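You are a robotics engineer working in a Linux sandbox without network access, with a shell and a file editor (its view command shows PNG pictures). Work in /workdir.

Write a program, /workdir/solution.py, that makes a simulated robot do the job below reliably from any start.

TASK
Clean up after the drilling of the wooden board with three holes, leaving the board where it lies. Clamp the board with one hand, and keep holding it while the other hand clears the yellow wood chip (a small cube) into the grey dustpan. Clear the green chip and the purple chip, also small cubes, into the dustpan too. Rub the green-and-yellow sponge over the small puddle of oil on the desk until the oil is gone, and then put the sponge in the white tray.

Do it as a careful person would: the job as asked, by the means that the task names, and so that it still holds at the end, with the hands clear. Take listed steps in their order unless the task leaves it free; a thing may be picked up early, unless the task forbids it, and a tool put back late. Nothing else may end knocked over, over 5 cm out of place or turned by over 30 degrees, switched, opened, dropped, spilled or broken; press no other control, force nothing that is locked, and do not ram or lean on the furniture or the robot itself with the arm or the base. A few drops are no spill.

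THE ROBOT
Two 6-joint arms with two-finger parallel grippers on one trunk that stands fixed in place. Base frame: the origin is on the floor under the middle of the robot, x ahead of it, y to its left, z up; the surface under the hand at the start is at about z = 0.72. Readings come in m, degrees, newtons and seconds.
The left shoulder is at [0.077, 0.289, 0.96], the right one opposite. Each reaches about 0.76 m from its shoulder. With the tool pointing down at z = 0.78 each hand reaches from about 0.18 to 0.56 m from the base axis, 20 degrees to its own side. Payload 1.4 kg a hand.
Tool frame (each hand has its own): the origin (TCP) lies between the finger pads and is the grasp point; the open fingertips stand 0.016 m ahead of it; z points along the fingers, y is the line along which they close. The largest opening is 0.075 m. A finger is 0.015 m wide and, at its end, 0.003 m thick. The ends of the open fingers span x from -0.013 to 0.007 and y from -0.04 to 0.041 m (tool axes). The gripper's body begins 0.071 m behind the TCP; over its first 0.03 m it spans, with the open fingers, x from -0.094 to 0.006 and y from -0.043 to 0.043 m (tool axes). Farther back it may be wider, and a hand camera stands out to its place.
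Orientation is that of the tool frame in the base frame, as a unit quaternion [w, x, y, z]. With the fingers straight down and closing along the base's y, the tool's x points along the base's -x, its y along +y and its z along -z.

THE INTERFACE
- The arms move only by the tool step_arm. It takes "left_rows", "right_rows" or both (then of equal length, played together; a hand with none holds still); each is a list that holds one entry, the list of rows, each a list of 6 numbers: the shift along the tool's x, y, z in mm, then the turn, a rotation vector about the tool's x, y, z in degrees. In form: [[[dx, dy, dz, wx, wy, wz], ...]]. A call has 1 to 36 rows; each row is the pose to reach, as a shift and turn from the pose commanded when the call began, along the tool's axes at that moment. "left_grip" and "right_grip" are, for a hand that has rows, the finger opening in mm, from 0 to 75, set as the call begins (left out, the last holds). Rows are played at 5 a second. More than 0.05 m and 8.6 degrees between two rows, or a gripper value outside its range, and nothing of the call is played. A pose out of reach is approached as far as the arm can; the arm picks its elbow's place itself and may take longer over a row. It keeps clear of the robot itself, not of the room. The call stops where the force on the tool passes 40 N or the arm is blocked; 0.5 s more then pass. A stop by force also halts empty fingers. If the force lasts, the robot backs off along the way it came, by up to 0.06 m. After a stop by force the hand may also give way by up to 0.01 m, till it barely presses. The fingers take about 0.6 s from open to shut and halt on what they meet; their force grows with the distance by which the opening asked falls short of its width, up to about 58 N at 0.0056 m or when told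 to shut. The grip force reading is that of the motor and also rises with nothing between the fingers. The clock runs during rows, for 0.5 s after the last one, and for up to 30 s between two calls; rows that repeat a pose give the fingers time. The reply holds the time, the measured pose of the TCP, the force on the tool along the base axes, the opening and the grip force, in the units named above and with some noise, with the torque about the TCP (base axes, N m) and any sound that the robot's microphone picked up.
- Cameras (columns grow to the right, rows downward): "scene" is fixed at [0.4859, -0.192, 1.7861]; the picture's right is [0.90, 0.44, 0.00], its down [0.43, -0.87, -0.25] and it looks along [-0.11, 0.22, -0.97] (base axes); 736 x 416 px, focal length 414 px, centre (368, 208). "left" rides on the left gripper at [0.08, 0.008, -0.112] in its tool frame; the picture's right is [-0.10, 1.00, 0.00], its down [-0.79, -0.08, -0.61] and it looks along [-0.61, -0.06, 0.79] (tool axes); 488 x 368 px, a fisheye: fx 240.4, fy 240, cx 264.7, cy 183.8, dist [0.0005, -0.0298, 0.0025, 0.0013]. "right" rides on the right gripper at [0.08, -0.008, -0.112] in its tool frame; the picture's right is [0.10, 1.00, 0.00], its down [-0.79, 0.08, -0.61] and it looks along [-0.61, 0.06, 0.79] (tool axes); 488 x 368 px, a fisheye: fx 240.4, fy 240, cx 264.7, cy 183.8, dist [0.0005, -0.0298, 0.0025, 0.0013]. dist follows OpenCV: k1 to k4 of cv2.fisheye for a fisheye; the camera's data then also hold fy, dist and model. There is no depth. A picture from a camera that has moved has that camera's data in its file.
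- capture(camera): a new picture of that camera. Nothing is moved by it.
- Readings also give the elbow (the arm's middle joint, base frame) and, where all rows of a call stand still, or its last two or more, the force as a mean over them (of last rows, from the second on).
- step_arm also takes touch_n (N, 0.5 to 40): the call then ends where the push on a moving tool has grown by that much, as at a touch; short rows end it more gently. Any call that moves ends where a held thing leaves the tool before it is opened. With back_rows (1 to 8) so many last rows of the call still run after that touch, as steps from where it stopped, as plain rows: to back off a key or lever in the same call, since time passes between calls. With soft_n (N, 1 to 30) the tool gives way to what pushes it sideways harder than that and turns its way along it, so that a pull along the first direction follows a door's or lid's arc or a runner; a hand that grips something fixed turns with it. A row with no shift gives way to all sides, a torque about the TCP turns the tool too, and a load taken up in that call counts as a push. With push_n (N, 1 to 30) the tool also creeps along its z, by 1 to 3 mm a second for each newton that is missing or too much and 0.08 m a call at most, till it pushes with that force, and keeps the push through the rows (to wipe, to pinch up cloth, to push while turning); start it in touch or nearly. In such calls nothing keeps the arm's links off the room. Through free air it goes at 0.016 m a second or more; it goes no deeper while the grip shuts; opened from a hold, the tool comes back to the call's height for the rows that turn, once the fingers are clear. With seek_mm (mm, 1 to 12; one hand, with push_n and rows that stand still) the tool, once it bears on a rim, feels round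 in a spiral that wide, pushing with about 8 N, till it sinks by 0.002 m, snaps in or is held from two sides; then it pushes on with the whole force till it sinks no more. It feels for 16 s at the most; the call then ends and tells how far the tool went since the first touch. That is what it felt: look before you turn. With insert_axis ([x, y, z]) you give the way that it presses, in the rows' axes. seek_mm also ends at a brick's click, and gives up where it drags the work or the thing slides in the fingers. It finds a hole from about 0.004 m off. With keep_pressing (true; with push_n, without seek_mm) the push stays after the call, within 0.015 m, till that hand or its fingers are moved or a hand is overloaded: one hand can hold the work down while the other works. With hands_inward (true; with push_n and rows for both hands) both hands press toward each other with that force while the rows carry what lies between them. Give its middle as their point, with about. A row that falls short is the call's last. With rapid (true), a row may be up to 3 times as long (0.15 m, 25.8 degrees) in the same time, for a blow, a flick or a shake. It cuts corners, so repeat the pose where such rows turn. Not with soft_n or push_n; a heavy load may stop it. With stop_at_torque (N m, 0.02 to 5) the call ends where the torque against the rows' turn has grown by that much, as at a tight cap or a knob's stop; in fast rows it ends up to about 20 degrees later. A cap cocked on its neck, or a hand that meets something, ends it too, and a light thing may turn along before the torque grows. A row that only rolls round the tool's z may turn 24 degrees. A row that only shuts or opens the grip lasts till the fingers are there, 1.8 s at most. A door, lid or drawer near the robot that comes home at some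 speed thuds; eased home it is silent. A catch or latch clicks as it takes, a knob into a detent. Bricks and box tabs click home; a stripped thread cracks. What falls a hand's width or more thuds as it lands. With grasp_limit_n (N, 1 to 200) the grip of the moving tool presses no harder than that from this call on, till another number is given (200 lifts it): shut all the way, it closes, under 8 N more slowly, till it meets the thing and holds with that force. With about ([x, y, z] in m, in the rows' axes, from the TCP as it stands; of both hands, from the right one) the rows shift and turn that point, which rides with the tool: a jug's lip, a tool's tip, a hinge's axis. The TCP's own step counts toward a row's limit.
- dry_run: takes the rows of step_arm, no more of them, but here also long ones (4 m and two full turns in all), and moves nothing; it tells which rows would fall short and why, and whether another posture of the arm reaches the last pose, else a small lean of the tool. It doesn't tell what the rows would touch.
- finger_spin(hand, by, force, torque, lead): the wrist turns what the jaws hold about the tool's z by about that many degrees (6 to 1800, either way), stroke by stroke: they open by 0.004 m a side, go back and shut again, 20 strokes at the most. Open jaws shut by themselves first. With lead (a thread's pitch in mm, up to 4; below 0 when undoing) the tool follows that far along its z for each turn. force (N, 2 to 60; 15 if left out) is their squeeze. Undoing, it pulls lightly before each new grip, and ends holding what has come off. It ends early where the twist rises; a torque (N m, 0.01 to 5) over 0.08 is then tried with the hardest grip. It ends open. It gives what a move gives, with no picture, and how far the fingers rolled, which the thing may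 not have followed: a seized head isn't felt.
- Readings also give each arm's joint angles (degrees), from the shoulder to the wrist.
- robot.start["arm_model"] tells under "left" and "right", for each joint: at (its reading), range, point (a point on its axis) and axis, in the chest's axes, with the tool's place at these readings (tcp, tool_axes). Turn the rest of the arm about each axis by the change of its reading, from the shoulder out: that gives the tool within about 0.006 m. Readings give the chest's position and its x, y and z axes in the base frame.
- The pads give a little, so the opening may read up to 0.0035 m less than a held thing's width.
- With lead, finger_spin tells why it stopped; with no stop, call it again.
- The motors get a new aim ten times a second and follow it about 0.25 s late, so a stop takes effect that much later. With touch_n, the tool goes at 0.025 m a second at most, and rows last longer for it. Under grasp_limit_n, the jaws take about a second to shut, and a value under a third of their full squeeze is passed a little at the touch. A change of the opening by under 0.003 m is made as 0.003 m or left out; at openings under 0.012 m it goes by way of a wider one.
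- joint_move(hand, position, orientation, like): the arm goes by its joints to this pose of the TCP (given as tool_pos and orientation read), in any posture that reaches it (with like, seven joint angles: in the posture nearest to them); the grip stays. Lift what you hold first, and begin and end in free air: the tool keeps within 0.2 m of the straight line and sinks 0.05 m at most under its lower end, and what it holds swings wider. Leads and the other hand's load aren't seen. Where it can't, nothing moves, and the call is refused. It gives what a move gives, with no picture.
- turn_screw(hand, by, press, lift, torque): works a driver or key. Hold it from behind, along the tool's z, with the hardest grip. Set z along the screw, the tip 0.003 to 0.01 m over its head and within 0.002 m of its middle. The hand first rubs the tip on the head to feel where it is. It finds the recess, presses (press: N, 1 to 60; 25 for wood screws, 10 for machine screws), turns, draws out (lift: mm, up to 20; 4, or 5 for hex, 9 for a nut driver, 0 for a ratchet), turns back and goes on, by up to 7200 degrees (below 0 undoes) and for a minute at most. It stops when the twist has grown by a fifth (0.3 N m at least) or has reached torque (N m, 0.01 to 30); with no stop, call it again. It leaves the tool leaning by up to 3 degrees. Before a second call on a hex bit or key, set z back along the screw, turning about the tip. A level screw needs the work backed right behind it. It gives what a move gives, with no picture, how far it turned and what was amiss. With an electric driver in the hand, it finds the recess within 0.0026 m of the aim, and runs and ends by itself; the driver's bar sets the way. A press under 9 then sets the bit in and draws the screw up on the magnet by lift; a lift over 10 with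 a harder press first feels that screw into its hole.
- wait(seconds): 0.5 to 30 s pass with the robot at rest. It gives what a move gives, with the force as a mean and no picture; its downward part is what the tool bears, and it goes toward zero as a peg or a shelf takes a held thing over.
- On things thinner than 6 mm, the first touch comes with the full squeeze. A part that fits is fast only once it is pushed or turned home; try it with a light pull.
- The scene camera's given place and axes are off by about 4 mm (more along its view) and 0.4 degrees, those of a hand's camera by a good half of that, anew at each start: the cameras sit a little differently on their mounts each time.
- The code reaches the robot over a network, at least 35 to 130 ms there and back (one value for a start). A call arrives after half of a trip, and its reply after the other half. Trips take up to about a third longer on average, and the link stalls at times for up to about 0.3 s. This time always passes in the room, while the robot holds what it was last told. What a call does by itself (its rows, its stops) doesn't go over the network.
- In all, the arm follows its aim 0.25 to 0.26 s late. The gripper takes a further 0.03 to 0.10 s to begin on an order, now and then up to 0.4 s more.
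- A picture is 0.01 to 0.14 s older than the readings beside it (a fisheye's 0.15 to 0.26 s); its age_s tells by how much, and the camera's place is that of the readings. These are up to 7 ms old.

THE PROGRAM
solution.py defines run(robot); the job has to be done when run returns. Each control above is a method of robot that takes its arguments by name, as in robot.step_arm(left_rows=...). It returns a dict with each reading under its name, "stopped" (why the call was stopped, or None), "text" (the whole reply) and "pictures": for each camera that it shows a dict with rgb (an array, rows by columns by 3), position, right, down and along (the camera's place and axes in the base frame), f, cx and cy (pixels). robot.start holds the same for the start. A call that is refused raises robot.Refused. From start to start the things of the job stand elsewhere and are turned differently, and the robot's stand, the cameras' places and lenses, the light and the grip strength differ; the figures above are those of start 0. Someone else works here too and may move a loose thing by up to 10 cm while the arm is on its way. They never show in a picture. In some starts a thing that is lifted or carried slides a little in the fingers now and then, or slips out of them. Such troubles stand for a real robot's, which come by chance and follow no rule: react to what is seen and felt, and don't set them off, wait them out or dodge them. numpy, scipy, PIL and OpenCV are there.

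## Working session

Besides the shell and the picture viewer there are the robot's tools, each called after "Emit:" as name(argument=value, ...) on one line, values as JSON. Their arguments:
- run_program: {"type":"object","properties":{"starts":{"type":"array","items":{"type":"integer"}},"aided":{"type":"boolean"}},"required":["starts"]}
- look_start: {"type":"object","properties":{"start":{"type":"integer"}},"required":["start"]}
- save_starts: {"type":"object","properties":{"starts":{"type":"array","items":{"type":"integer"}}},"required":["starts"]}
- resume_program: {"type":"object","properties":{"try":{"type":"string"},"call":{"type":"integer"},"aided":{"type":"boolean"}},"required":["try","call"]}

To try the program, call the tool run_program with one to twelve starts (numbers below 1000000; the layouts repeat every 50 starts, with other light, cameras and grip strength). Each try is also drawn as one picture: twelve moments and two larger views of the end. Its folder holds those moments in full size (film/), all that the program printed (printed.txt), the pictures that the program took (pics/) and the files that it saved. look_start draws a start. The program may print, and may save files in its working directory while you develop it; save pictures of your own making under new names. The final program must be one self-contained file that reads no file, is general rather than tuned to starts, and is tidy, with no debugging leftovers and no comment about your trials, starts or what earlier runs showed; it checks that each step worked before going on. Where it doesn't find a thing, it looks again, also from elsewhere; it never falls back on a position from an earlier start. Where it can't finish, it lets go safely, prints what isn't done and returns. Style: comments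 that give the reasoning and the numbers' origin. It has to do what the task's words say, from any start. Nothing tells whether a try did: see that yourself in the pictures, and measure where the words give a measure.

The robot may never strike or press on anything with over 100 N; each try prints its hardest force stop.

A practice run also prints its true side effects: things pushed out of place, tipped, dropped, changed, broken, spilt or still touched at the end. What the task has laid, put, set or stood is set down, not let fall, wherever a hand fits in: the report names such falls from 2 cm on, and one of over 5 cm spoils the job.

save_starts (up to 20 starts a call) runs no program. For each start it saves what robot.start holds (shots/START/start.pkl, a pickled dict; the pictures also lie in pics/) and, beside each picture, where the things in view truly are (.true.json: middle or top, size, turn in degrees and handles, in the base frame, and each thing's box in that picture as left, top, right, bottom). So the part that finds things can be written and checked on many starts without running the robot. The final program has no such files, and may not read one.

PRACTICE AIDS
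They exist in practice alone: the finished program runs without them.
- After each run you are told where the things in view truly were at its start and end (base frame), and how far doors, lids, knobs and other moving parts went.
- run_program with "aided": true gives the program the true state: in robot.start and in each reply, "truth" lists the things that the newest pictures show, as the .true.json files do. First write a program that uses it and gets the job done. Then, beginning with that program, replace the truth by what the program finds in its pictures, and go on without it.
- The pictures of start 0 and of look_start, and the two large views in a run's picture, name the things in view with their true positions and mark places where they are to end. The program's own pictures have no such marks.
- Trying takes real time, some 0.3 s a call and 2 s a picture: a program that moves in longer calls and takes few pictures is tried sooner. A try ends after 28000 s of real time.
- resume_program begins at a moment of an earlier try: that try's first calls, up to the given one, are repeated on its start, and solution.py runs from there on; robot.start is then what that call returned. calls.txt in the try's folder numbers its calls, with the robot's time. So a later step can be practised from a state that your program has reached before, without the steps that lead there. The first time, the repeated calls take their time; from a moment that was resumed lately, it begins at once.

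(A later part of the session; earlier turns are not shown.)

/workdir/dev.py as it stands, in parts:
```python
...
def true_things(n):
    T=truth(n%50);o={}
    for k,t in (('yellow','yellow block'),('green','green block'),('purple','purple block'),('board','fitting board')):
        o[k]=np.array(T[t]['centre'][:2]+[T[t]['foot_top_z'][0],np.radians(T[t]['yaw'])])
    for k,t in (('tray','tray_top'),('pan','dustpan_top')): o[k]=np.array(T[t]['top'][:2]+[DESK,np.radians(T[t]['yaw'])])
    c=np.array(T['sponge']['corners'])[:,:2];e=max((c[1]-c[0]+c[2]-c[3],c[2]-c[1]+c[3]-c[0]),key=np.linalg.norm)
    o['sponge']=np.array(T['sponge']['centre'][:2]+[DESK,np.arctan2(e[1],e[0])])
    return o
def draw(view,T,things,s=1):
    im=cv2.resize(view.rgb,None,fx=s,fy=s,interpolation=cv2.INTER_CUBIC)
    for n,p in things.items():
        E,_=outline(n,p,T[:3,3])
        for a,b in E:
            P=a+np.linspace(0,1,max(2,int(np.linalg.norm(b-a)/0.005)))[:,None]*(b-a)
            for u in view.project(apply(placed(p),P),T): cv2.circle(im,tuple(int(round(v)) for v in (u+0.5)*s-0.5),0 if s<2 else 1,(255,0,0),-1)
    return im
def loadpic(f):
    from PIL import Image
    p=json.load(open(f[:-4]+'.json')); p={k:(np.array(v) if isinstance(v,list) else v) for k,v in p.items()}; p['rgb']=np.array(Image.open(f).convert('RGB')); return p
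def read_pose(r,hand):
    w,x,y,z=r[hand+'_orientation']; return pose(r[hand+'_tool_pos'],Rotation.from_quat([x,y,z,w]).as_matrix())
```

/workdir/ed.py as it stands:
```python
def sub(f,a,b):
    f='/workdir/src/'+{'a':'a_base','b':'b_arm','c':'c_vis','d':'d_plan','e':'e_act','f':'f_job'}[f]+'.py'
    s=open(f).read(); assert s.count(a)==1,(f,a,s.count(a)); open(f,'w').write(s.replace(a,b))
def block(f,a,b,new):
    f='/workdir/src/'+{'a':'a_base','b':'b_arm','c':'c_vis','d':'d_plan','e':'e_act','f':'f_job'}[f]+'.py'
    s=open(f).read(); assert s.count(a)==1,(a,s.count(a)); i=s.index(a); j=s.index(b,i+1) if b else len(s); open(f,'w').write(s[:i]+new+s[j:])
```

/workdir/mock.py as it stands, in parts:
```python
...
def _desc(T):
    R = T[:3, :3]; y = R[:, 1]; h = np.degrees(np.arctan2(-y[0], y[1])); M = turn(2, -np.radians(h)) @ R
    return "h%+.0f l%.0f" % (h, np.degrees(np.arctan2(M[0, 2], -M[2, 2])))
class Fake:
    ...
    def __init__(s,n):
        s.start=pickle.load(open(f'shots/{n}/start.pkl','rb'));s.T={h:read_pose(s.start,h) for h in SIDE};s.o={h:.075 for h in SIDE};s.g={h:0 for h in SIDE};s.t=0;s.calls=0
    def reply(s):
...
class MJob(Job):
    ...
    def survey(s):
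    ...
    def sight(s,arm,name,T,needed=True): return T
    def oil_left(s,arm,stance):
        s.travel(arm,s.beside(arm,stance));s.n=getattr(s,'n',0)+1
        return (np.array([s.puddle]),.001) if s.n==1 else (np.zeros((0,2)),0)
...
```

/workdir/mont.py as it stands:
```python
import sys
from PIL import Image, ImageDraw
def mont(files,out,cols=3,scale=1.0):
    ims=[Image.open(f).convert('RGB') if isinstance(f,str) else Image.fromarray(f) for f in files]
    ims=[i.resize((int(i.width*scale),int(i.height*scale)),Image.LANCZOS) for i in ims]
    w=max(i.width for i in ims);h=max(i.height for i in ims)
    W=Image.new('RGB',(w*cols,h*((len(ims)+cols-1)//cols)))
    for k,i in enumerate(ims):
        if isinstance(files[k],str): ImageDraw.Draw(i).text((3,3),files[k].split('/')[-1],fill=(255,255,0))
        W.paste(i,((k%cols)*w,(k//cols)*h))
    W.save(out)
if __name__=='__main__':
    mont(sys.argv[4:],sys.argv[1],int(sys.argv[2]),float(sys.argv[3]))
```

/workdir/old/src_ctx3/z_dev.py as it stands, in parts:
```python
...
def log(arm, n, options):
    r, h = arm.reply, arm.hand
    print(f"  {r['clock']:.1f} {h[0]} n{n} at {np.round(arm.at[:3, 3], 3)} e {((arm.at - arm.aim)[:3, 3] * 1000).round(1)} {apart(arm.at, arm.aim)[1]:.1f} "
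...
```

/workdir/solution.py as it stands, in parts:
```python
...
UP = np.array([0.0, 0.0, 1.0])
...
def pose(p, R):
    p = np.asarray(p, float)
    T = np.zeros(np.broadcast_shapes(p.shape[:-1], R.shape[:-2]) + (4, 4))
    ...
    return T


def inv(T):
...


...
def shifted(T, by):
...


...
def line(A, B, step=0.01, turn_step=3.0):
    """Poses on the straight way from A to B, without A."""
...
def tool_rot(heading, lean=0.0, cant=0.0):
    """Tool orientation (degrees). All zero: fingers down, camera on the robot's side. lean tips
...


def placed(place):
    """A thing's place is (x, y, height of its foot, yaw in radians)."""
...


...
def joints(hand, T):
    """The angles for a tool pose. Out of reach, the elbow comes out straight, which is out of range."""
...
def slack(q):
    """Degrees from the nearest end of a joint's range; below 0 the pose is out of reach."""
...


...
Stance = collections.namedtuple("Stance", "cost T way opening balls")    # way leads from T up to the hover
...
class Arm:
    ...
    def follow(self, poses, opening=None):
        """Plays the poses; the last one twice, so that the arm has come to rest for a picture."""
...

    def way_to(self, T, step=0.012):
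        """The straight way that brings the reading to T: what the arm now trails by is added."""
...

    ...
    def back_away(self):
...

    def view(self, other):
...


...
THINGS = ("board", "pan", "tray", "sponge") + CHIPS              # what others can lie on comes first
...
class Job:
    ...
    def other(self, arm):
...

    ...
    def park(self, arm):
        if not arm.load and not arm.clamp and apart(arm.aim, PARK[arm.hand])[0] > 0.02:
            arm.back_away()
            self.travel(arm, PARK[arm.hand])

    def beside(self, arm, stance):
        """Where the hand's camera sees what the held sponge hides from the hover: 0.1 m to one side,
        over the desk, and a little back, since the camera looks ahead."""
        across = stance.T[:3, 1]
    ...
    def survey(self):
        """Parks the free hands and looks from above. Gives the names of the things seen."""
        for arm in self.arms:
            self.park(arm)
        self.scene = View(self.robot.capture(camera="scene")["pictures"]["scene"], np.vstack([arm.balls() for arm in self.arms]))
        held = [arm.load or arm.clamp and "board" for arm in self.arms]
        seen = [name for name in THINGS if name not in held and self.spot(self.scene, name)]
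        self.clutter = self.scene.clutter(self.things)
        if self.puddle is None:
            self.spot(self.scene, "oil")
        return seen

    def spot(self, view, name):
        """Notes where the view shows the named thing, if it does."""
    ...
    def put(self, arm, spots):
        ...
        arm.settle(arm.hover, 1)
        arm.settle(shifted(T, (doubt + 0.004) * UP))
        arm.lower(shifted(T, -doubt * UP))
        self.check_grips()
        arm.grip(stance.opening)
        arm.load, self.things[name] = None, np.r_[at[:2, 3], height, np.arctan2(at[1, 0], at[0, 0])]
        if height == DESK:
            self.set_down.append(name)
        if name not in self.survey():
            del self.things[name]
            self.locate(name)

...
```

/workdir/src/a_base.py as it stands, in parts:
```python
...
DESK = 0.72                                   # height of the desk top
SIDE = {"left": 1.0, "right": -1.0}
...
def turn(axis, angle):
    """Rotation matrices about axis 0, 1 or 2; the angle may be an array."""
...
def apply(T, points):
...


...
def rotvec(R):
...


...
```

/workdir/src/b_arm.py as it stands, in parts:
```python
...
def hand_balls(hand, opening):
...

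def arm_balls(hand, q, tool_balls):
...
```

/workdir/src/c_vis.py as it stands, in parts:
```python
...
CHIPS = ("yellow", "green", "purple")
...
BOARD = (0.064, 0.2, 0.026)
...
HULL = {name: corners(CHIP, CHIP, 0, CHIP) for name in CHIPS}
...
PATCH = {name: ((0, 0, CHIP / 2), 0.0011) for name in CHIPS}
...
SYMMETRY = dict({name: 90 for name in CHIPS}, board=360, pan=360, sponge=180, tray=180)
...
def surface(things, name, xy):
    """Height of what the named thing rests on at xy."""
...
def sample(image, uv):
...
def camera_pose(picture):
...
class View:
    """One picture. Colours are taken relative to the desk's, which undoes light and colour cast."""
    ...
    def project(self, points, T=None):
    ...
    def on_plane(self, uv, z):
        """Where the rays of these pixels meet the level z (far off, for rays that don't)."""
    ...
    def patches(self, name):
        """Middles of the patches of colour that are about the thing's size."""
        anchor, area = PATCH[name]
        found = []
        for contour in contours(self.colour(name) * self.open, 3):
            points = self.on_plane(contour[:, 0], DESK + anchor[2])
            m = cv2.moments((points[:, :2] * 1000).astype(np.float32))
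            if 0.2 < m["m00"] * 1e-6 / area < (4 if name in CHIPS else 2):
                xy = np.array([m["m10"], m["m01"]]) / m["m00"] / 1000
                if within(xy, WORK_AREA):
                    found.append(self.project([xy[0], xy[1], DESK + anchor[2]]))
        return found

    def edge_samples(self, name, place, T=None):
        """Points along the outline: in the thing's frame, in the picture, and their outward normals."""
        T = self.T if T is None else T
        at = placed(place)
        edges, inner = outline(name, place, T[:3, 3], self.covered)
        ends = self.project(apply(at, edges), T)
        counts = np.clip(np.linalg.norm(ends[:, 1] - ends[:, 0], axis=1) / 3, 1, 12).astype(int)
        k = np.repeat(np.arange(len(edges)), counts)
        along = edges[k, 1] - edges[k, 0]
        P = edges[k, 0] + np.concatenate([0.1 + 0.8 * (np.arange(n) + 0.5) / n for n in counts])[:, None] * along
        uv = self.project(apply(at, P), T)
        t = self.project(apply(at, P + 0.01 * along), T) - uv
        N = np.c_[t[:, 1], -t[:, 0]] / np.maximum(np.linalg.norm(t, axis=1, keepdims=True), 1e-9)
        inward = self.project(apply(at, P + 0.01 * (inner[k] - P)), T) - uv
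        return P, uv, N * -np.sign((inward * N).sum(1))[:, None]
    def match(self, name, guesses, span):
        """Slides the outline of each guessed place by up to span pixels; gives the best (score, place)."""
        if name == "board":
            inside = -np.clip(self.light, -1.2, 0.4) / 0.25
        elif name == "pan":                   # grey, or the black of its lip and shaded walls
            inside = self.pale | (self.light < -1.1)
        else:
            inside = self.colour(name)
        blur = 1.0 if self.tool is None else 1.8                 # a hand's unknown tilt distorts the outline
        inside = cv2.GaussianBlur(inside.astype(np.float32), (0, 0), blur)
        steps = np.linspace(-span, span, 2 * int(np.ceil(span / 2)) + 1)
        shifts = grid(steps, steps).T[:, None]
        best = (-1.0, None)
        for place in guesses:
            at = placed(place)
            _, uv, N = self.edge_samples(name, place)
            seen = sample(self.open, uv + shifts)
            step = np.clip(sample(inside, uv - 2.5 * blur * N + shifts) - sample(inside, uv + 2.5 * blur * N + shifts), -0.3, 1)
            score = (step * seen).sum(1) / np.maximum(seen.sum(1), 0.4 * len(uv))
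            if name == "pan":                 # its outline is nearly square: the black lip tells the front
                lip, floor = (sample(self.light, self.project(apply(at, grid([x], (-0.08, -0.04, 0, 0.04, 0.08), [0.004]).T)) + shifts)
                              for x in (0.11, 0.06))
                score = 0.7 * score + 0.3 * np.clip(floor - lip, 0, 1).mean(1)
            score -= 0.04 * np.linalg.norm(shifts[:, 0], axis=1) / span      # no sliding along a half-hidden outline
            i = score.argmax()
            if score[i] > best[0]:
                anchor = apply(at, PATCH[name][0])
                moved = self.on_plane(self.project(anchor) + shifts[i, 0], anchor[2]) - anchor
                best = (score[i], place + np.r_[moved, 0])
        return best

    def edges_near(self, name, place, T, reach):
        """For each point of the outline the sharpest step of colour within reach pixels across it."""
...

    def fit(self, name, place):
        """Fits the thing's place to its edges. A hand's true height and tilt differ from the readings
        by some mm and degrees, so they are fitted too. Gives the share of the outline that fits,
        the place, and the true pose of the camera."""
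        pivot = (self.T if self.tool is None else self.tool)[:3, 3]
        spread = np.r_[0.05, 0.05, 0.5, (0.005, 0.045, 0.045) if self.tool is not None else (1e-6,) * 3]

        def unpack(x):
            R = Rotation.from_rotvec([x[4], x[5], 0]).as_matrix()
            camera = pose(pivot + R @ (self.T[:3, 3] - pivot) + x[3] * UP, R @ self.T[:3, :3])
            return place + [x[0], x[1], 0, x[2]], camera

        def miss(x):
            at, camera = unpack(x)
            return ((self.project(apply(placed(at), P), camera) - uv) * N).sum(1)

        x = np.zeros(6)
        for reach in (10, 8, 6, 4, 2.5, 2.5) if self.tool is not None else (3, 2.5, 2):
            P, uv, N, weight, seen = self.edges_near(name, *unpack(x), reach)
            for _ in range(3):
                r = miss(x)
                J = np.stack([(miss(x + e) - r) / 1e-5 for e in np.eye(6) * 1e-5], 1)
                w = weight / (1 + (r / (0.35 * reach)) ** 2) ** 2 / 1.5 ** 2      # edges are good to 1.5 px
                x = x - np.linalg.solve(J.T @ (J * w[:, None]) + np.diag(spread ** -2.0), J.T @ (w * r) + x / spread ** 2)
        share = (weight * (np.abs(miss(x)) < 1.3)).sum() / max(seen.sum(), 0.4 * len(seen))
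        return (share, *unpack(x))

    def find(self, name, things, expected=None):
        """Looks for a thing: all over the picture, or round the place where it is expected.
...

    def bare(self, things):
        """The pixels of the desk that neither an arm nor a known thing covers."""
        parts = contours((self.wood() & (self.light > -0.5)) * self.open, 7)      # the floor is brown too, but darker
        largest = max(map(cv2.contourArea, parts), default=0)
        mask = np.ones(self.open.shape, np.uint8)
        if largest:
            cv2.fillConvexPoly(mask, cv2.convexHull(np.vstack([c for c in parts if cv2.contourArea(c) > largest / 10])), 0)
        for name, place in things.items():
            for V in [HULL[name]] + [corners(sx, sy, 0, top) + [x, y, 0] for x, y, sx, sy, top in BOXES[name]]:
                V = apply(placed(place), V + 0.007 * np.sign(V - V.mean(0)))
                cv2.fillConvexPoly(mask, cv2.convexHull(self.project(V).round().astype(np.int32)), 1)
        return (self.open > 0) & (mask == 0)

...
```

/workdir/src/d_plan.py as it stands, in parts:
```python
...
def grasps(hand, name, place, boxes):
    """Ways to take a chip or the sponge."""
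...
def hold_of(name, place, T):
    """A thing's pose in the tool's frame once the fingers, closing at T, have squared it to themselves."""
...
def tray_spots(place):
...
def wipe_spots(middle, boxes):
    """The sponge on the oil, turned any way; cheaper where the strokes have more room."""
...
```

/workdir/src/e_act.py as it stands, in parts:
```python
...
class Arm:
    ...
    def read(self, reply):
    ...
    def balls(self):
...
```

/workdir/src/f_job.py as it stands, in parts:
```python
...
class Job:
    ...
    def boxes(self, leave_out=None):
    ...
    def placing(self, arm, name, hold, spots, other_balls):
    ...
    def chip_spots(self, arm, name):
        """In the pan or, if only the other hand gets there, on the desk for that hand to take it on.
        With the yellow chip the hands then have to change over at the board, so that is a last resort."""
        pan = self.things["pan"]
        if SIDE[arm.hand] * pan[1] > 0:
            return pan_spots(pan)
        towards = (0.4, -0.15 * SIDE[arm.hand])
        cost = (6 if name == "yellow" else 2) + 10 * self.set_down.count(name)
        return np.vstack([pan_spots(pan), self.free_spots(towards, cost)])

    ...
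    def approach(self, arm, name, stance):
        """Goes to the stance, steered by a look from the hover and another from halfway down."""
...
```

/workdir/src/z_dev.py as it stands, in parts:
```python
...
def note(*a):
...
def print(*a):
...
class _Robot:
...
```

```bash
cd /workdir && python3 - <<'E'
from ed import *
sub('f','(6 if name == "yellow" else 2) + 10 *','(12 if name == "yellow" else 2) + 10 *')
E
sed -i 's/    def oil_left(s,arm,stance):/    def put(s,arm,spots):\n        nm=arm.load;Job.put(s,arm,spots)\n        if s.things[nm][2]==DESK: s.robot.notes.append(f"@{s.things[nm][:2].round(2)}")\n    def oil_left(s,arm,stance):/' mock.py
export OMP_NUM_THREADS=1 OPENBLAS_NUM_THREADS=1; (python3 mock.py $(seq 0 2 49) > v/m1.txt 2>&1 &  python3 mock.py $(seq 1 2 49) > v/m2.txt 2>&1; wait); cat v/m1.txt v/m2.txt | sort -n | grep -E "inf|Setb|reach| [4-9]\.[0-9]| [0-9][0-9]\.[0-9]" | sed -E 's/\| [lr]:[a-z]{3} [0-2]\.[0-9] //g' | cut -c1-260
```

```text
2 l:yel 7.4 h-13 l55 gap21 | r:yel 13.2 h+17 l40 gap62 | ok  13s
3 l:yel 11.1 h-104 l60 gap19 | r:yel 14.4 h+61 l35 gap58 | l:pur 3.8 h-42 l45 | ok  11s
6 l:yel 9.2 h-47 l60 gap17 | r:yel 14.4 h+28 l40 gap58 | r:spo 4.0 h-1 l5 | ok  12s
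12 l:yel 9.7 h-84 l55 gap18 | r:yel 13.8 h+81 l50 gap48 | l:pur 4.5 h-32 l50 | r:pur 3.6 h+13 l40 | @[ 0.42 -0.09] | ok ['purple'] 9s
13 l:yel 1.0 gap54 | l:pur inf | r:pur 9.0 h+40 l55 | @[ 0.45 -0.15] | ok ['purple'] 6s
18 l:yel 1.9 gap60 | r:spo inf | l:spo inf | Setback: no hand has a way to take the sponge to the tray | r:spo inf | l:spo inf | Setback: no hand has a way to take the sponge to the tray | r:spo inf | l:spo inf | Setback: no hand has a way to take the sponge t
19 l:yel 1.1 gap57 | l:pur 4.5 h-20 l50 | @[0.39 0.15] | ok ['purple'] 5s
22 l:yel 12.4 h-47 l65 gap41 | r:yel 17.4 h+58 l55 gap36 | l:pur 3.5 h+19 l50 | r:spo inf | l:spo inf | Setback: no hand has a way to take the sponge to the tray | r:spo inf | l:spo inf | Setback: no hand has a way to take the sponge to the tray | r:spo inf | 
25 l:yel 7.7 h-39 l60 gap31 | r:yel inf | l:pur 5.0 h-2 l50 | @[0.42 0.09] | r:spo inf | l:spo inf | Setback: no hand has a way to take the sponge to the tray | r:spo inf | l:spo inf | Setback: no hand has a way to take the sponge to the tray | r:spo inf | l:s
27 l:yel 6.1 h-46 l45 gap53 | r:yel 22.5 h+44 l50 gap21 | l:pur 9.0 h-41 l55 | r:pur inf | ok  3s
28 l:yel 7.6 h-12 l60 gap24 | r:yel 14.3 h-57 l25 gap56 | l:pur 3.1 h-43 l45 | ok  6s
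29 l:yel 1.0 gap52 | r:spo inf | l:spo inf | Setback: no hand has a way to take the sponge to the tray | r:spo inf | l:spo inf | Setback: no hand has a way to take the sponge to the tray | r:spo inf | l:spo inf | Setback: no hand has a way to take the sponge t
30 l:yel inf | r:yel 14.9 h-43 l15 gap59 | @[ 0.42 -0.12] | l:yel 5.2 h-30 l50 gap39 | r:yel 26.1 h-30 l30 gap76 | l:pur inf | r:pur 3.9 h+36 l45 | @[0.42 0.15] | r:spo inf | l:spo inf | Setback: no hand has a way to take the sponge to the tray | r:spo inf | l
35 l:yel 7.7 h+3 l60 gap24 | r:yel 13.1 h+48 l35 gap58 | ok  13s
36 l:yel 1.6 gap64 | l:pur 4.3 h-19 l45 | r:pur 6.5 h+11 l40 | ok  3s
37 l:yel 4.0 h-39 l60 gap41 | r:yel inf | ok  3s
39 l:yel 8.5 h+3 l60 gap20 | r:yel 13.0 h+48 l35 gap58 | l:pur 6.5 h-19 l50 | r:pur 6.2 h+26 l50 | @[ 0.6  -0.03] | ok ['purple'] 8s
40 l:yel 9.4 h-97 l30 gap25 | r:yel 12.8 h-37 l5 gap59 | ok  7s
43 l:yel 2.3 gap66 | l:pur 8.0 h-18 l55 | r:pur inf | ok  3s
44 l:yel inf | r:yel 13.5 h+35 l45 gap58 | @[0.39 0.03] gap62 | l:pur 3.2 h-34 l35 | ok ['yellow'] 6s
49 l:yel 3.8 h-38 l55 gap37 | l:pur 7.5 h-24 l50 | r:pur 3.8 h+21 l35 | @[0.42 0.06] | ok ['purple'] 3s
```

```bash
cd /workdir && grep -l xxx /dev/null; cat v/m1.txt v/m2.txt | grep -c "spo inf"; python3 - <<'E'
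exec(open('mock.py').read().split("if __name__")[0])
for n in (18,22,25,29,30):
    r=Fake(n);r.notes=[];j=MJob(r);j.truth=true_things(n);j.b0=np.vstack([a.balls() for a in j.arms]);j.survey()
    arm=j.arms[1];G=grasps('right','sponge',j.things['sponge'],j.boxes('sponge'))
    print(n,'sponge',j.things['sponge'][[0,1,3]]*[1,1,57.3],'tray',j.things['tray'][[0,1,3]]*[1,1,57.3],'oil',j.puddle)
    for g in G[::3]:
        hold=hold_of('sponge',j.things['sponge'],g.T)
        print('   ',_desc(g.T),round(g.cost,1),[round(j.placing(arm,'sponge',hold,s,j.arms[0].balls()).cost,1) for s in (wipe_spots(j.puddle,j.boxes('sponge')),tray_spots(j.things['tray']))])
E
```

```text
5
18 sponge [ 0.573 -0.185 48.848] tray [  0.332  -0.19  -26.002] oil [ 0.33 -0.08]
    h+49 l20 0.0 [inf, np.float64(1.4)]
    h+49 l30 0.1 [inf, np.float64(1.4)]
    h+49 l45 0.4 [inf, np.float64(1.4)]
22 sponge [ 0.668 -0.294 76.747] tray [ 0.385 -0.29  54.004] oil [ 0.4   -0.083]
25 sponge [ 0.653 -0.314 77.755] tray [  0.417  -0.279 -80.006] oil [ 0.389 -0.124]
29 sponge [ 0.608 -0.197 97.053] tray [   0.344   -0.243 -175.013] oil [ 0.355 -0.031]
30 sponge [ 0.633 -0.295 95.463] tray [  0.462  -0.288 107.008] oil [ 0.33 -0.08]
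```

```bash
cd /workdir
cat > exp6.py <<'E'

def run(robot):
    self = Job(_Robot(robot)); self.survey()
    arm = self.arms[1]; place = self.things["sponge"]
    h = (np.degrees(place[3]) + 180) % 180 - 90
    R = tool_rot(h, 45)
    T = pose(place[:3] + 0.018 * UP - R @ [0.006, 0, 0.016], R)
    note(slack(joints("right", T)), h)
    self.approach(arm, "sponge", Stance(0, shifted(T, 0.02 * UP), 0.04 * UP, 0.055, None))
    arm.follow(arm.way_to(shifted(arm.at, -0.022 * UP), 0.005))
    arm.view(self.arms[0])
    M = placed(place + [-0.07, 0, 0, -0.6]) @ inv(placed(place))
    arm.follow(line(arm.aim, M @ arm.aim, 0.006))
    arm.view(self.arms[0])
    arm.hover = shifted(arm.aim, 0.06 * UP)
    self.survey()
E
cat src/*.py exp6.py > solution.py
```

```text
(no output)
```

Emit:
run_program(starts=[22])

```text
start 22: the program crashed; ended at 17 s after 9 calls; force stops 0; side effects: none; picture: runs/012_start22/film.png
truly, at the start (base frame, m): fitting board middle [0.613, -0.123, 0.733], turned 103.0 degrees; yellow block middle [0.681, -0.108, 0.761], turned 148.0 degrees; dustpan top [0.596, 0.278, 0.725], turned -178.0 degrees; green block middle [0.452, -0.005, 0.735], turned -50.0 degrees; purple block middle [0.681, 0.11, 0.735], turned -56.0 degrees; sponge middle [0.668, -0.294, 0.736]; tray top [0.385, -0.29, 0.724], turned 54.0 degrees; sorting tray middle [0.385, -0.29, 0.736], turned 54.0 degrees; dustpan middle [0.634, 0.279, 0.752], turned -178.0 degrees
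truly, at the end (base frame, m): fitting board middle [0.613, -0.123, 0.733], turned 103.0 degrees; yellow block middle [0.681, -0.108, 0.761], turned 148.0 degrees; dustpan top [0.596, 0.278, 0.725], turned -178.0 degrees; green block middle [0.452, -0.005, 0.735], turned -50.0 degrees; purple block middle [0.681, 0.11, 0.735], turned -56.0 degrees; sponge middle [0.668, -0.294, 0.736]; tray top [0.385, -0.29, 0.724], turned 54.0 degrees; sorting tray middle [0.385, -0.29, 0.736], turned 54.0 degrees; eraser middle [0.8, -0.05, 0.726], turned 180.0 degrees; USB cable middle [0.361, 0.66, 0.722]; USB cable connector middle [0.366, 0.669, 0.723], turned 0.0 degrees; USB cable connector middle [0.307, 0.718, 0.723], turned 180.0 degrees; top black filing cabinet drawer middle [0.579, -0.59, 0.49], slid to 0.0 (shut 0.0, open 0.415); dustpan middle [0.634, 0.279, 0.752], turned -178.0 degrees
truly, parts that move: top black filing cabinet drawer slides from 0 (shut) to 415 (open) mm: 0 at the start, 0 to 0 on the way, 0 at the end
Traceback (most recent call last):
  File "solution.py", line 1487, in run
    self.approach(arm, "sponge", Stance(0, shifted(T, 0.02 * UP), 0.04 * UP, 0.055, None))
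    ~~~~~~~~~~~~~^^^^^^^^^^^^^^^^^^^^^^^^^^^^^^^^^^^^^^^^^^^^^^^^^^^^^^^^^^^^^^^^^^^^^^^^^
  File "solution.py", line 1442, in g
    out = f(self, *a, **k)
  File "solution.py", line 1167, in approach
    T = self.sight(arm, name, stance.T)
  File "solution.py", line 1068, in sight
    raise Setback(f"the {arm.hand} hand doesn't see the {name}")
<run_path>.Setback: the right hand doesn't see the sponge
```

```bash
cd /workdir && cut -c1-260 runs/012_start22/log.txt; python3 mont.py v/a.png 2 1 $(ls runs/012_start22/pics/00[1-9]_right.png)
```

```text
  [1] 4.6 l n20 at [0.271 0.471 0.978] e [ 1.4  0.8 -2. ] 0.2 F [4. 2. 0.] o 74.9 g 0.1  
  [2] 8.3 r n16 at [ 0.27  -0.469  0.981] e [0.4 0.9 1. ] 0.2 F [0. 1. 0.] o 74.9 g 0.1  
  [3] capture scene
survey boa(0.618 -0.130 0.720 102) pan(0.601 0.272 0.720 181) tra(0.387 -0.295 0.720 54) spo(0.671 -0.302 0.720 76) yel(0.686 -0.115 0.746 56) gre(0.456 -0.010 0.720 37) pur(0.687 0.103 0.720 31) unseen set() oil [ 0.39990908 -0.0831318 ] clutter 3
50.805802019973875 -13.988005420780155
  [4] 13.8 r n21 at [ 0.664 -0.3    0.82 ] e [0.1 0.3 6.5] 0.5 F [ 2. -1.  1.] o 55.1 g 0.1  
  [5] capture right
sight sponge [-0.3  8.   0. ] 1.7 dz 16.1 tilt [ 2.5 -4.6] share 1.00
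  [6] 15.1 r n3 at [ 0.665 -0.293  0.796] e [ 1.4 -0.2  5.5] 0.9 F [-7. -0.  2.] o 55.1 g 0.0  
  [7] 16.3 r n3 at [ 0.664 -0.293  0.777] e [ 2.  -0.7  7.2] 0.9 F [2. 0. 1.] o 55.1 g 0.1  
  [8] 17.2 r n2 at [ 0.664 -0.292  0.775] e [ 2.2 -0.6  7.1] 0.7 F [ 0. -0.  1.] o 55.1 g 0.1  
  [9] capture right
sight sponge NONE 0.3449976912566594
```

View /workdir/v/a.png

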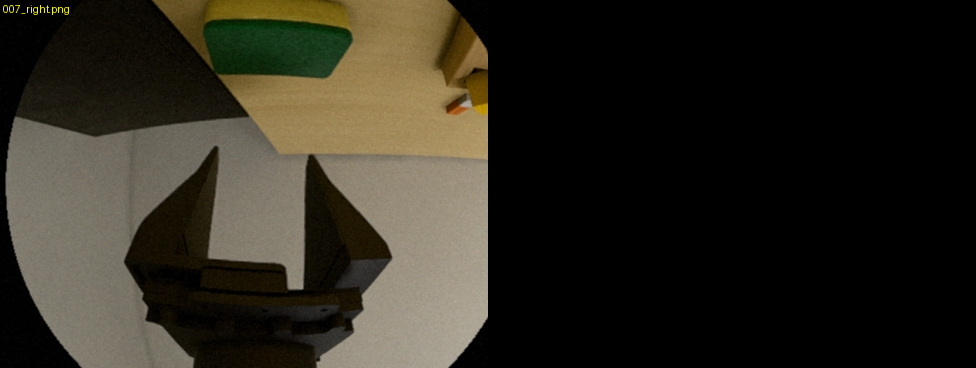

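```bash
cd /workdir && ls runs/012_start22/pics/*.png; cat > t26.py <<'E'
"""t26.py run_dir frame name x y z yaw : hand-view fit overlay"""
for f in ('a_base','b_arm','c_vis','d_plan'): exec(open(f'src/{f}.py').read())
exec(open('dev.py').read())
import sys
def mount_of(hand):
    r=pickle.load(open('shots/0/start.pkl','rb')); return inv(read_pose(r,hand))@camera_pose(r['pictures'][hand])
if __name__=='__main__':
    ims=[]
    name=sys.argv[1];p=np.array([float(a) for a in sys.argv[2:6]]);p[3]=np.radians(p[3]);op=float(sys.argv[6])
    for f in sys.argv[7:]:
        v=View(loadpic(f),(),mount_of('left' if 'left' in f else 'right'),op)
        sc,pl=v.match(name,[p+[0,0,0,a] for a in np.radians([-8,-4,0,4,8])],36);sh,pl2,cam=v.fit(name,pl)
        print(f,round(sc,2),round(sh,2),pl-p,pl2-p,np.degrees(rotvec(cam[:3,:3]@v.T[:3,:3].T)))
        ims+=[draw(v,v.T,{name:pl}),draw(v,cam,{name:pl2})]
    mont(ims,'v/a.png',2 if len(ims)<4 else 4,1 if len(ims)<4 else 0.8)
E
python3 t26.py sponge 0.671 -0.302 0.72 76 0.055 runs/012_start22/pics/0[01][1-9]_right.png
```

```text
runs/012_start22/pics/000_left.png
runs/012_start22/pics/000_right.png
runs/012_start22/pics/000_scene.png
runs/012_start22/pics/004_scene.png
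runs/012_start22/pics/007_right.png
runs/012_start22/pics/011_right.png
runs/012_start22/pics/007_right.png 0.88 1.0 [-0.029  0.007  0.     0.07 ] [-0.     0.008  0.     0.03 ] [ 2.464 -4.635 -0.   ]
runs/012_start22/pics/011_right.png 0.82 0.24 [-0.039  0.012  0.     0.07 ] [-0.047  0.017  0.     0.088] [ 1.391 -0.452 -0.   ]
```

View /workdir/v/a.png

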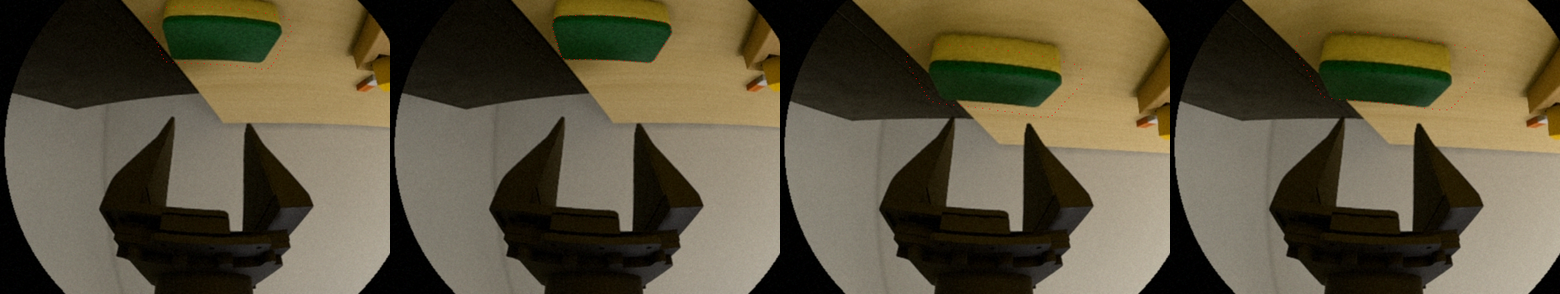

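```bash
cd /workdir && cat > t27.py <<'E'
"""scene regression on the start pictures"""
for f in ('a_base','b_arm','c_vis','d_plan'): exec(open(f'src/{f}.py').read())
exec(open('dev.py').read())
E={};miss=[]
for n in range(50):
    r=pickle.load(open(f'shots/{n}/start.pkl','rb'));tr=true_things(n)
    v=View(r['pictures']['scene'],np.vstack([arm_balls(h,joints(h,read_pose(r,h)),hand_balls(h,0.075)) for h in SIDE]));th={}
    for k in ('board','pan','tray','sponge')+CHIPS:
        f=v.find(k,th)
        vis=sample(v.open,v.project(apply(placed(tr[k]),HULL[k]))).mean()
        if f:
            th[k]=f[0];d=f[0]-tr[k];per=SYMMETRY[k];e=(np.linalg.norm(d[:3])*1000,abs((np.degrees(d[3])+per/2)%per-per/2))
            if e[0]>30 or e[1]>12: miss.append((n,k,'wrong',np.round(e),round(vis,1)))
            else: E.setdefault(k,[]).append(e)
        elif vis>0.6: miss.append((n,k,'none',round(vis,1)))
print({k:(len(e),np.round(np.mean(e,0),1).tolist(),np.round(np.max(e,0),1).tolist()) for k,e in E.items()});print(*[' '.join(map(str,m)) for m in miss],sep='; ')
E
python3 t27.py; python3 - <<'E'
from ed import *
sub('c','gives the best (score, place)."""','gives the best score, place and shift."""')
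sub('c','''        best = (-1.0, None)
        for place in guesses:''','''        best = (-1.0, None, None)
        for place in guesses:''')
sub('c','''                anchor = apply(at, PATCH[name][0])
                moved = self.on_plane(self.project(anchor) + shifts[i, 0], anchor[2]) - anchor
                best = (score[i], place + np.r_[moved, 0])
''','''                best = (score[i], place, shifts[i, 0])
''')
sub('c','    def fit(self, name, place):','    def fit(self, name, place, shift):')
sub('c','(0.005, 0.045, 0.045)','(0.007, 0.045, 0.045)')
block('c','        x = np.zeros(6)\n','        share = ','''        def solve(x, weight, outlier):
            for _ in range(3):
                r = miss(x)
                J = np.stack([(miss(x + e) - r) / 1e-5 for e in np.eye(6) * 1e-5], 1)
                w = weight / (1 + (r / outlier) ** 2) ** 2 / 1.5 ** 2              # edges are good to 1.5 px
                x = x - np.linalg.solve(J.T @ (J * w[:, None]) + np.diag(spread ** -2.0), J.T @ (w * r) + x / spread ** 2)
            return x

        P, uv, N = self.edge_samples(name, place)
        uv = uv + shift
        x = solve(np.zeros(6), 0.1 * sample(self.open, uv) + 0.01, np.inf)         # first the outline as it was matched
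        for reach in (10, 8, 6, 4, 2.5, 2.5) if self.tool is not None else (3, 2.5, 2):
            P, uv, N, weight, seen = self.edges_near(name, *unpack(x), reach)
            x = solve(x, weight, 0.35 * reach)
''')
block('c','        best = (-1.0, None)\n        if expected','    def bare(','''        found = []

        def judge(score, place, shift):
            if score > 0.45:
                share, place, camera = self.fit(name, place, shift)
                if share > 0.45 and (place[2] > DESK + 0.01) == (surface(things, name, place[:2]) > DESK + 0.01):
                    found.append((score + share, place, camera))

        if expected is not None:              # 42 px: a hand's error of 6 degrees and 16 mm, and the scene camera's
            span = 42 if self.tool is not None else 10
            judge(*self.match(name, [expected + [0, 0, 0, a] for a in np.radians([-8, -4, 0, 4, 8])], span))
        if not found or found[0][0] < 1.4:
            for uv in self.patches(name):
                z = surface(things, name, self.on_plane(uv, DESK + BOARD[2] + anchor[2]))
                if z != DESK + BOARD[2]:
                    z = surface(things, name, self.on_plane(uv, DESK + anchor[2]))
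                middle = self.on_plane(uv, z + anchor[2])
                yaws = np.radians(np.arange(0, SYMMETRY[name], 6))
                guesses = [np.r_[middle - turn(2, yaw) @ anchor, yaw] for yaw in yaws]
                span = {"pan": 0.04, "tray": 0.025}.get(name, 0.012) * self.f[0] / np.linalg.norm(middle - self.T[:3, 3])
                judge(*self.match(name, guesses, span))
        return max(found, key=lambda entry: entry[0])[1:] if found else None

''')
E
sed -i 's/sc,pl=v.match/sc,pl,sf=v.match/; s/v.fit(name,pl)/v.fit(name,pl,sf)/' t26.py; python3 t27.py; python3 t26.py sponge 0.671 -0.302 0.72 76 0.055 runs/012_start22/pics/0[01][1-9]_right.png
```

```text
{'board': (45, [6.5, 0.3], [13.9, 0.8]), 'pan': (46, [7.1, 0.4], [17.8, 0.9]), 'sponge': (47, [6.6, 0.5], [13.1, 1.4]), 'yellow': (47, [7.8, 1.5], [28.4, 8.2]), 'green': (46, [6.8, 1.4], [14.6, 4.9]), 'purple': (50, [6.6, 1.0], [15.7, 4.0]), 'tray': (36, [6.4, 0.3], [13.2, 1.2])}
1 board wrong [109. 180.] 0.5; 1 pan none 0.9; 4 board wrong [88. 40.] 0.5; 9 pan none 0.6; 15 board wrong [110. 178.] 0.0; 15 tray wrong [519.  89.] 0.2; 15 green wrong [350.  42.] 0.8; 35 tray wrong [35. 89.] 0.5; 38 green wrong [497.  13.] 0.1; 40 board wrong [113. 180.] 0.5; 40 tray wrong [37. 89.] 0.5; 49 board none 0.7
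{'board': (45, [6.5, 0.3], [13.9, 0.8]), 'pan': (46, [7.1, 0.4], [17.8, 1.0]), 'sponge': (47, [6.7, 0.5], [13.1, 1.4]), 'yellow': (46, [7.4, 1.5], [26.8, 8.2]), 'green': (46, [6.8, 1.4], [14.6, 4.9]), 'purple': (50, [6.6, 1.0], [15.7, 4.0]), 'tray': (36, [6.4, 0.3], [13.2, 1.2])}
1 board wrong [109. 180.] 0.5; 1 pan none 0.9; 4 board wrong [88. 38.] 0.5; 4 yellow none 1.0; 9 pan none 0.6; 15 board wrong [110. 178.] 0.0; 15 tray wrong [519.  89.] 0.2; 15 green wrong [350.  42.] 0.8; 35 tray wrong [35. 89.] 0.5; 38 green wrong [497.  13.] 0.1; 40 board wrong [113. 180.] 0.5; 40 tray wrong [37. 89.] 0.5; 49 board wrong [ 20. 179.] 0.7
runs/012_start22/pics/007_right.png 0.88 1.0 [0.   0.   0.   0.07] [-0.     0.008  0.     0.033] [ 2.327 -4.501 -0.   ]
runs/012_start22/pics/011_right.png 0.82 0.78 [0.   0.   0.   0.07] [-0.004  0.008  0.     0.019] [ 2.895 -5.569  0.   ]
```

```bash
cd /workdir && cat > t28.py <<'E'
for f in ('a_base','b_arm','c_vis','d_plan'): exec(open(f'src/{f}.py').read().replace("        return max(found, key","        self.all = found\n        return max(found, key"))
exec(open('dev.py').read())
T={};F={}
for n in range(50):
    r=pickle.load(open(f'shots/{n}/start.pkl','rb'));tr=true_things(n)
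    v=View(r['pictures']['scene'],np.vstack([arm_balls(h,joints(h,read_pose(r,h)),hand_balls(h,0.075)) for h in SIDE]))
    for k in ('board','pan','tray','sponge')+CHIPS:
        v.find(k,tr);ok=[s for s,p,c in v.all if np.linalg.norm((p-tr[k])[:2])<0.025 and np.cos((p-tr[k])[3]*360/SYMMETRY[k])>0.8]
        if ok: T.setdefault(k,[]).append(max(ok))
        F.setdefault(k,[]).extend((round(s,2),n) for s,p,c in v.all if np.linalg.norm((p-tr[k])[:2])>0.05)
for k in T: print(k,np.sort(T[k])[:6].round(2),np.median(T[k]).round(2),'false',[(float(a),b) for a,b in sorted(F[k])[::-1][:5]])
E
python3 t28.py
```

```text
board [2. 2. 2. 2. 2. 2.] 2.0 false [(2.0, 1), (1.98, 40), (1.93, 15), (1.78, 3), (1.73, 34)]
pan [1.35 1.41 1.5  1.5  1.52 1.53] 1.7 false []
sponge [1.43 1.67 1.74 1.76 1.76 1.8 ] 1.96 false []
yellow [1.59 1.77 1.86 1.87 1.88 1.88] 1.94 false []
green [1.53 1.6  1.65 1.65 1.72 1.73] 1.86 false [(1.91, 4), (1.34, 15), (1.34, 2), (0.96, 38)]
purple [1.8  1.87 1.88 1.88 1.89 1.89] 1.93 false []
tray [1.62 1.7  1.8  1.81 1.81 1.83] 1.91 false [(1.28, 15), (1.2, 35), (1.0, 40)]
```

```bash
cd /workdir && cat > t29.py <<'E'
exec(open('t28.py').read().split('T={}')[0])
ims=[]
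for n,k in ((4,'green'),(15,'green'),(2,'green'),(3,'board'),(34,'board')):
    r=pickle.load(open(f'shots/{n}/start.pkl','rb'));tr=true_things(n)
    v=View(r['pictures']['scene'],np.vstack([arm_balls(h,joints(h,read_pose(r,h)),hand_balls(h,0.075)) for h in SIDE]))
    v.find(k,tr)
    for s,p,c in v.all:
        if np.linalg.norm((p-tr[k])[:2])>0.05 and s>1.3:
            u=(v.project(p[:3])*3).astype(int);im=np.pad(draw(v,v.T,{k:p},3),((150,150),(150,150),(0,0)));ims.append(im[u[1]:u[1]+300,u[0]:u[0]+300]);break
mont(ims,'v/a.png',5)
E
python3 t29.py
```

```text
(no output)
```

View /workdir/v/a.png

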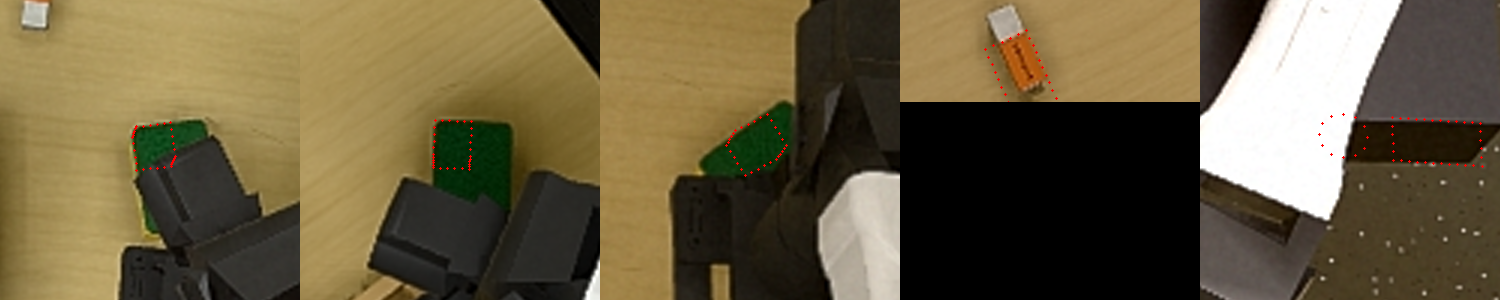

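```bash
cd /workdir && python3 - <<'E'
from ed import *
sub('c','''                if share > 0.45 and (place[2] > DESK + 0.01) == (surface(things, name, place[:2]) > DESK + 0.01):
                    found.append((score + share, place, camera))
''','''                afloat = abs(place[2] - surface(things, name, place[:2])) > 0.01
                # A corner of the sponge has the colours of two of the chips.
                on_sponge = name in CHIPS and "sponge" in things and np.all(np.abs(apply(inv(placed(things["sponge"])), place[:3])) < (0.05, 0.035, 1))
                if share > 0.45 and not afloat and not on_sponge:
                    in_view = sample(self.open, self.edge_samples(name, place, camera)[1]).mean()
                    found.append((score + share + 0.5 * in_view, place, camera))
''')
sub('c','found[0][0] < 1.4','found[0][0] < 1.75')
sub('f','''        seen = [name for name in THINGS if name not in held and self.spot(self.scene, name)]
''','''        hidden = [name for name, place in self.things.items() if sample(self.scene.open, self.scene.project([place[:3]]))[0] < 1]
        seen = [name for name in THINGS if name not in held + hidden and self.spot(self.scene, name)]
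''')
sub('f','''        if name not in self.survey():
            del self.things[name]
''','''        arm.back_away()
        found = arm.view(self.other(arm)).find(name, self.things, self.things[name])
        there = found and np.linalg.norm(found[0][:2] - self.things[name][:2]) < 0.035
        if name not in self.survey() and not there:
            del self.things[name]
''')
E
python3 t27.py; cat src/*.py exp6.py > solution.py
```

```text
{'board': (45, [6.5, 0.3], [13.9, 0.8]), 'pan': (46, [7.1, 0.4], [17.8, 1.0]), 'sponge': (47, [6.7, 0.5], [13.1, 1.4]), 'yellow': (46, [7.9, 1.5], [28.4, 8.2]), 'green': (46, [6.8, 1.4], [14.6, 4.9]), 'purple': (50, [6.6, 1.0], [15.7, 4.0]), 'tray': (36, [6.4, 0.3], [13.2, 1.2])}
1 board wrong [109. 180.] 0.5; 1 pan none 0.9; 4 board wrong [88. 38.] 0.5; 4 yellow none 1.0; 9 pan none 0.6; 15 board wrong [110. 178.] 0.0; 15 tray wrong [519.  89.] 0.2; 15 green wrong [350.  42.] 0.8; 35 tray wrong [35. 89.] 0.5; 40 board wrong [113. 180.] 0.5; 40 tray wrong [37. 89.] 0.5; 49 board wrong [349. 151.] 0.7
```

Emit:
run_program(starts=[22])

```text
start 22: the program ran to its end; ended at 34 s after 21 calls; force stops 0; side effects: none; picture: runs/013_start22/film.png
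truly, at the start (base frame, m): fitting board middle [0.613, -0.123, 0.733], turned 103.0 degrees; yellow block middle [0.681, -0.108, 0.761], turned 148.0 degrees; dustpan top [0.596, 0.278, 0.725], turned -178.0 degrees; green block middle [0.452, -0.005, 0.735], turned -50.0 degrees; purple block middle [0.681, 0.11, 0.735], turned -56.0 degrees; sponge middle [0.668, -0.294, 0.736]; tray top [0.385, -0.29, 0.724], turned 54.0 degrees; sorting tray middle [0.385, -0.29, 0.736], turned 54.0 degrees; dustpan middle [0.634, 0.279, 0.752], turned -178.0 degrees
truly, at the end (base frame, m): fitting board middle [0.613, -0.123, 0.733], turned 103.0 degrees; yellow block middle [0.681, -0.108, 0.761], turned 148.0 degrees; dustpan top [0.596, 0.278, 0.725], turned -178.0 degrees; green block middle [0.452, -0.005, 0.735], turned -50.0 degrees; purple block middle [0.681, 0.11, 0.735], turned -56.0 degrees; sponge middle [0.624, -0.289, 0.753]; tray top [0.385, -0.29, 0.724], turned 54.0 degrees; USB cable middle [0.361, 0.66, 0.722]; sorting tray middle [0.385, -0.29, 0.736], turned 54.0 degrees; USB cable connector middle [0.366, 0.669, 0.723], turned 0.0 degrees; USB cable connector middle [0.307, 0.718, 0.723], turned 180.0 degrees
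truly, parts that move: top black filing cabinet drawer slides from 0 (shut) to 415 (open) mm: 0 at the start, 0 to 0 on the way, 0 at the end
```

```bash
cd /workdir && tail -n +6 runs/013_start22/log.txt | cut -c1-200; python3 mont.py v/a.png 3 0.9 $(ls runs/013_start22/pics/*_right.png | tail -2) $(ls runs/013_start22/pics/*_scene.png | tail -1)
```

```text
  [4] 13.8 r n21 at [ 0.661 -0.299  0.817] e [-3.2  0.7  3.7] 0.7 F [-8. -1.  1.] o 55.1 g 0.1  
  [5] capture right
sight sponge [-2.9  7.5  0. ] 2.1 dz 18.6 tilt [ 2.1 -5.3] share 0.97
  [6] 15.2 r n3 at [ 0.666 -0.294  0.796] e [ 1.4 -0.3  4.8] 0.9 F [-5. -0.  1.] o 55.1 g 0.0  
  [7] 16.4 r n3 at [ 0.661 -0.293  0.775] e [ 1.4 -0.8  6.7] 0.6 F [-4. -0.  2.] o 55.1 g 0.1  
  [8] 17.3 r n2 at [ 0.662 -0.293  0.773] e [ 2.  -0.9  7.2] 0.6 F [-0. -0.  1.] o 55.1 g 0.1  
  [9] capture right
sight sponge [-4.   8.6  0. ] 1.3 dz 16.9 tilt [ 2.9 -5.6] share 0.78
  [10] 18.4 r n2 at [ 0.66  -0.291  0.772] e [ 2.1 -0.3  4.5] 0.7 F [ 2. -1.  0.] o 55.1 g 0.1  
  [11] 19.4 r n2 at [ 0.658 -0.292  0.771] e [-0.1 -0.5  0.8] 0.3 F [-4. -0.  0.] o 55.1 g 0.1  
  [12] 20.5 r n3 at [ 0.66  -0.292  0.761] e [-0.3 -0.5  5.2] 0.3 F [-4. -0.  1.] o 55.1 g 0.1  
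  [13] 21.5 r n2 at [ 0.663 -0.292  0.761] e [ 2.8 -0.6  9.5] 0.6 F [-2. -0.  2.] o 55.1 g 0.1  
  [14] 22.4 r n2 at [ 0.661 -0.291  0.756] e [ 3.5 -0.3  9.2] 1.0 F [0. 0. 2.] o 55.1 g 0.0  
arrived sponge
  [15] 24.2 r n6 at [ 0.665 -0.29   0.746] e [ 7.8  0.6 20.5] 1.9 F [-7. -0.  6.] o 55.1 g 0.3  
  [16] capture right
  [17] 27.4 r n13 at [ 0.622 -0.278  0.745] e [26.9  7.3 19.4] 6.8 F [4. 1. 1.] o 55.1 g 0.8  
  [18] capture right
  [19] 29.6 r n8 at [ 0.592 -0.284  0.774] e [ -4.    1.5 -11.1] 1.0 F [-0. -0. -2.] o 55.1 g 0.1  
  [20] 34.4 r n21 at [ 0.272 -0.471  0.978] e [ 2.  -1.2 -1.7] 0.4 F [ 0. -1. -2.] o 55.1 g 0.1  
  [21] capture scene
survey boa(0.618 -0.130 0.720 102) pan(0.601 0.272 0.720 181) tra(0.387 -0.295 0.720 54) spo(0.671 -0.302 0.720 76) yel(0.685 -0.115 0.746 56) gre(0.456 -0.010 0.720 39) pur(0.687 0.103 0.720 32) unse
```

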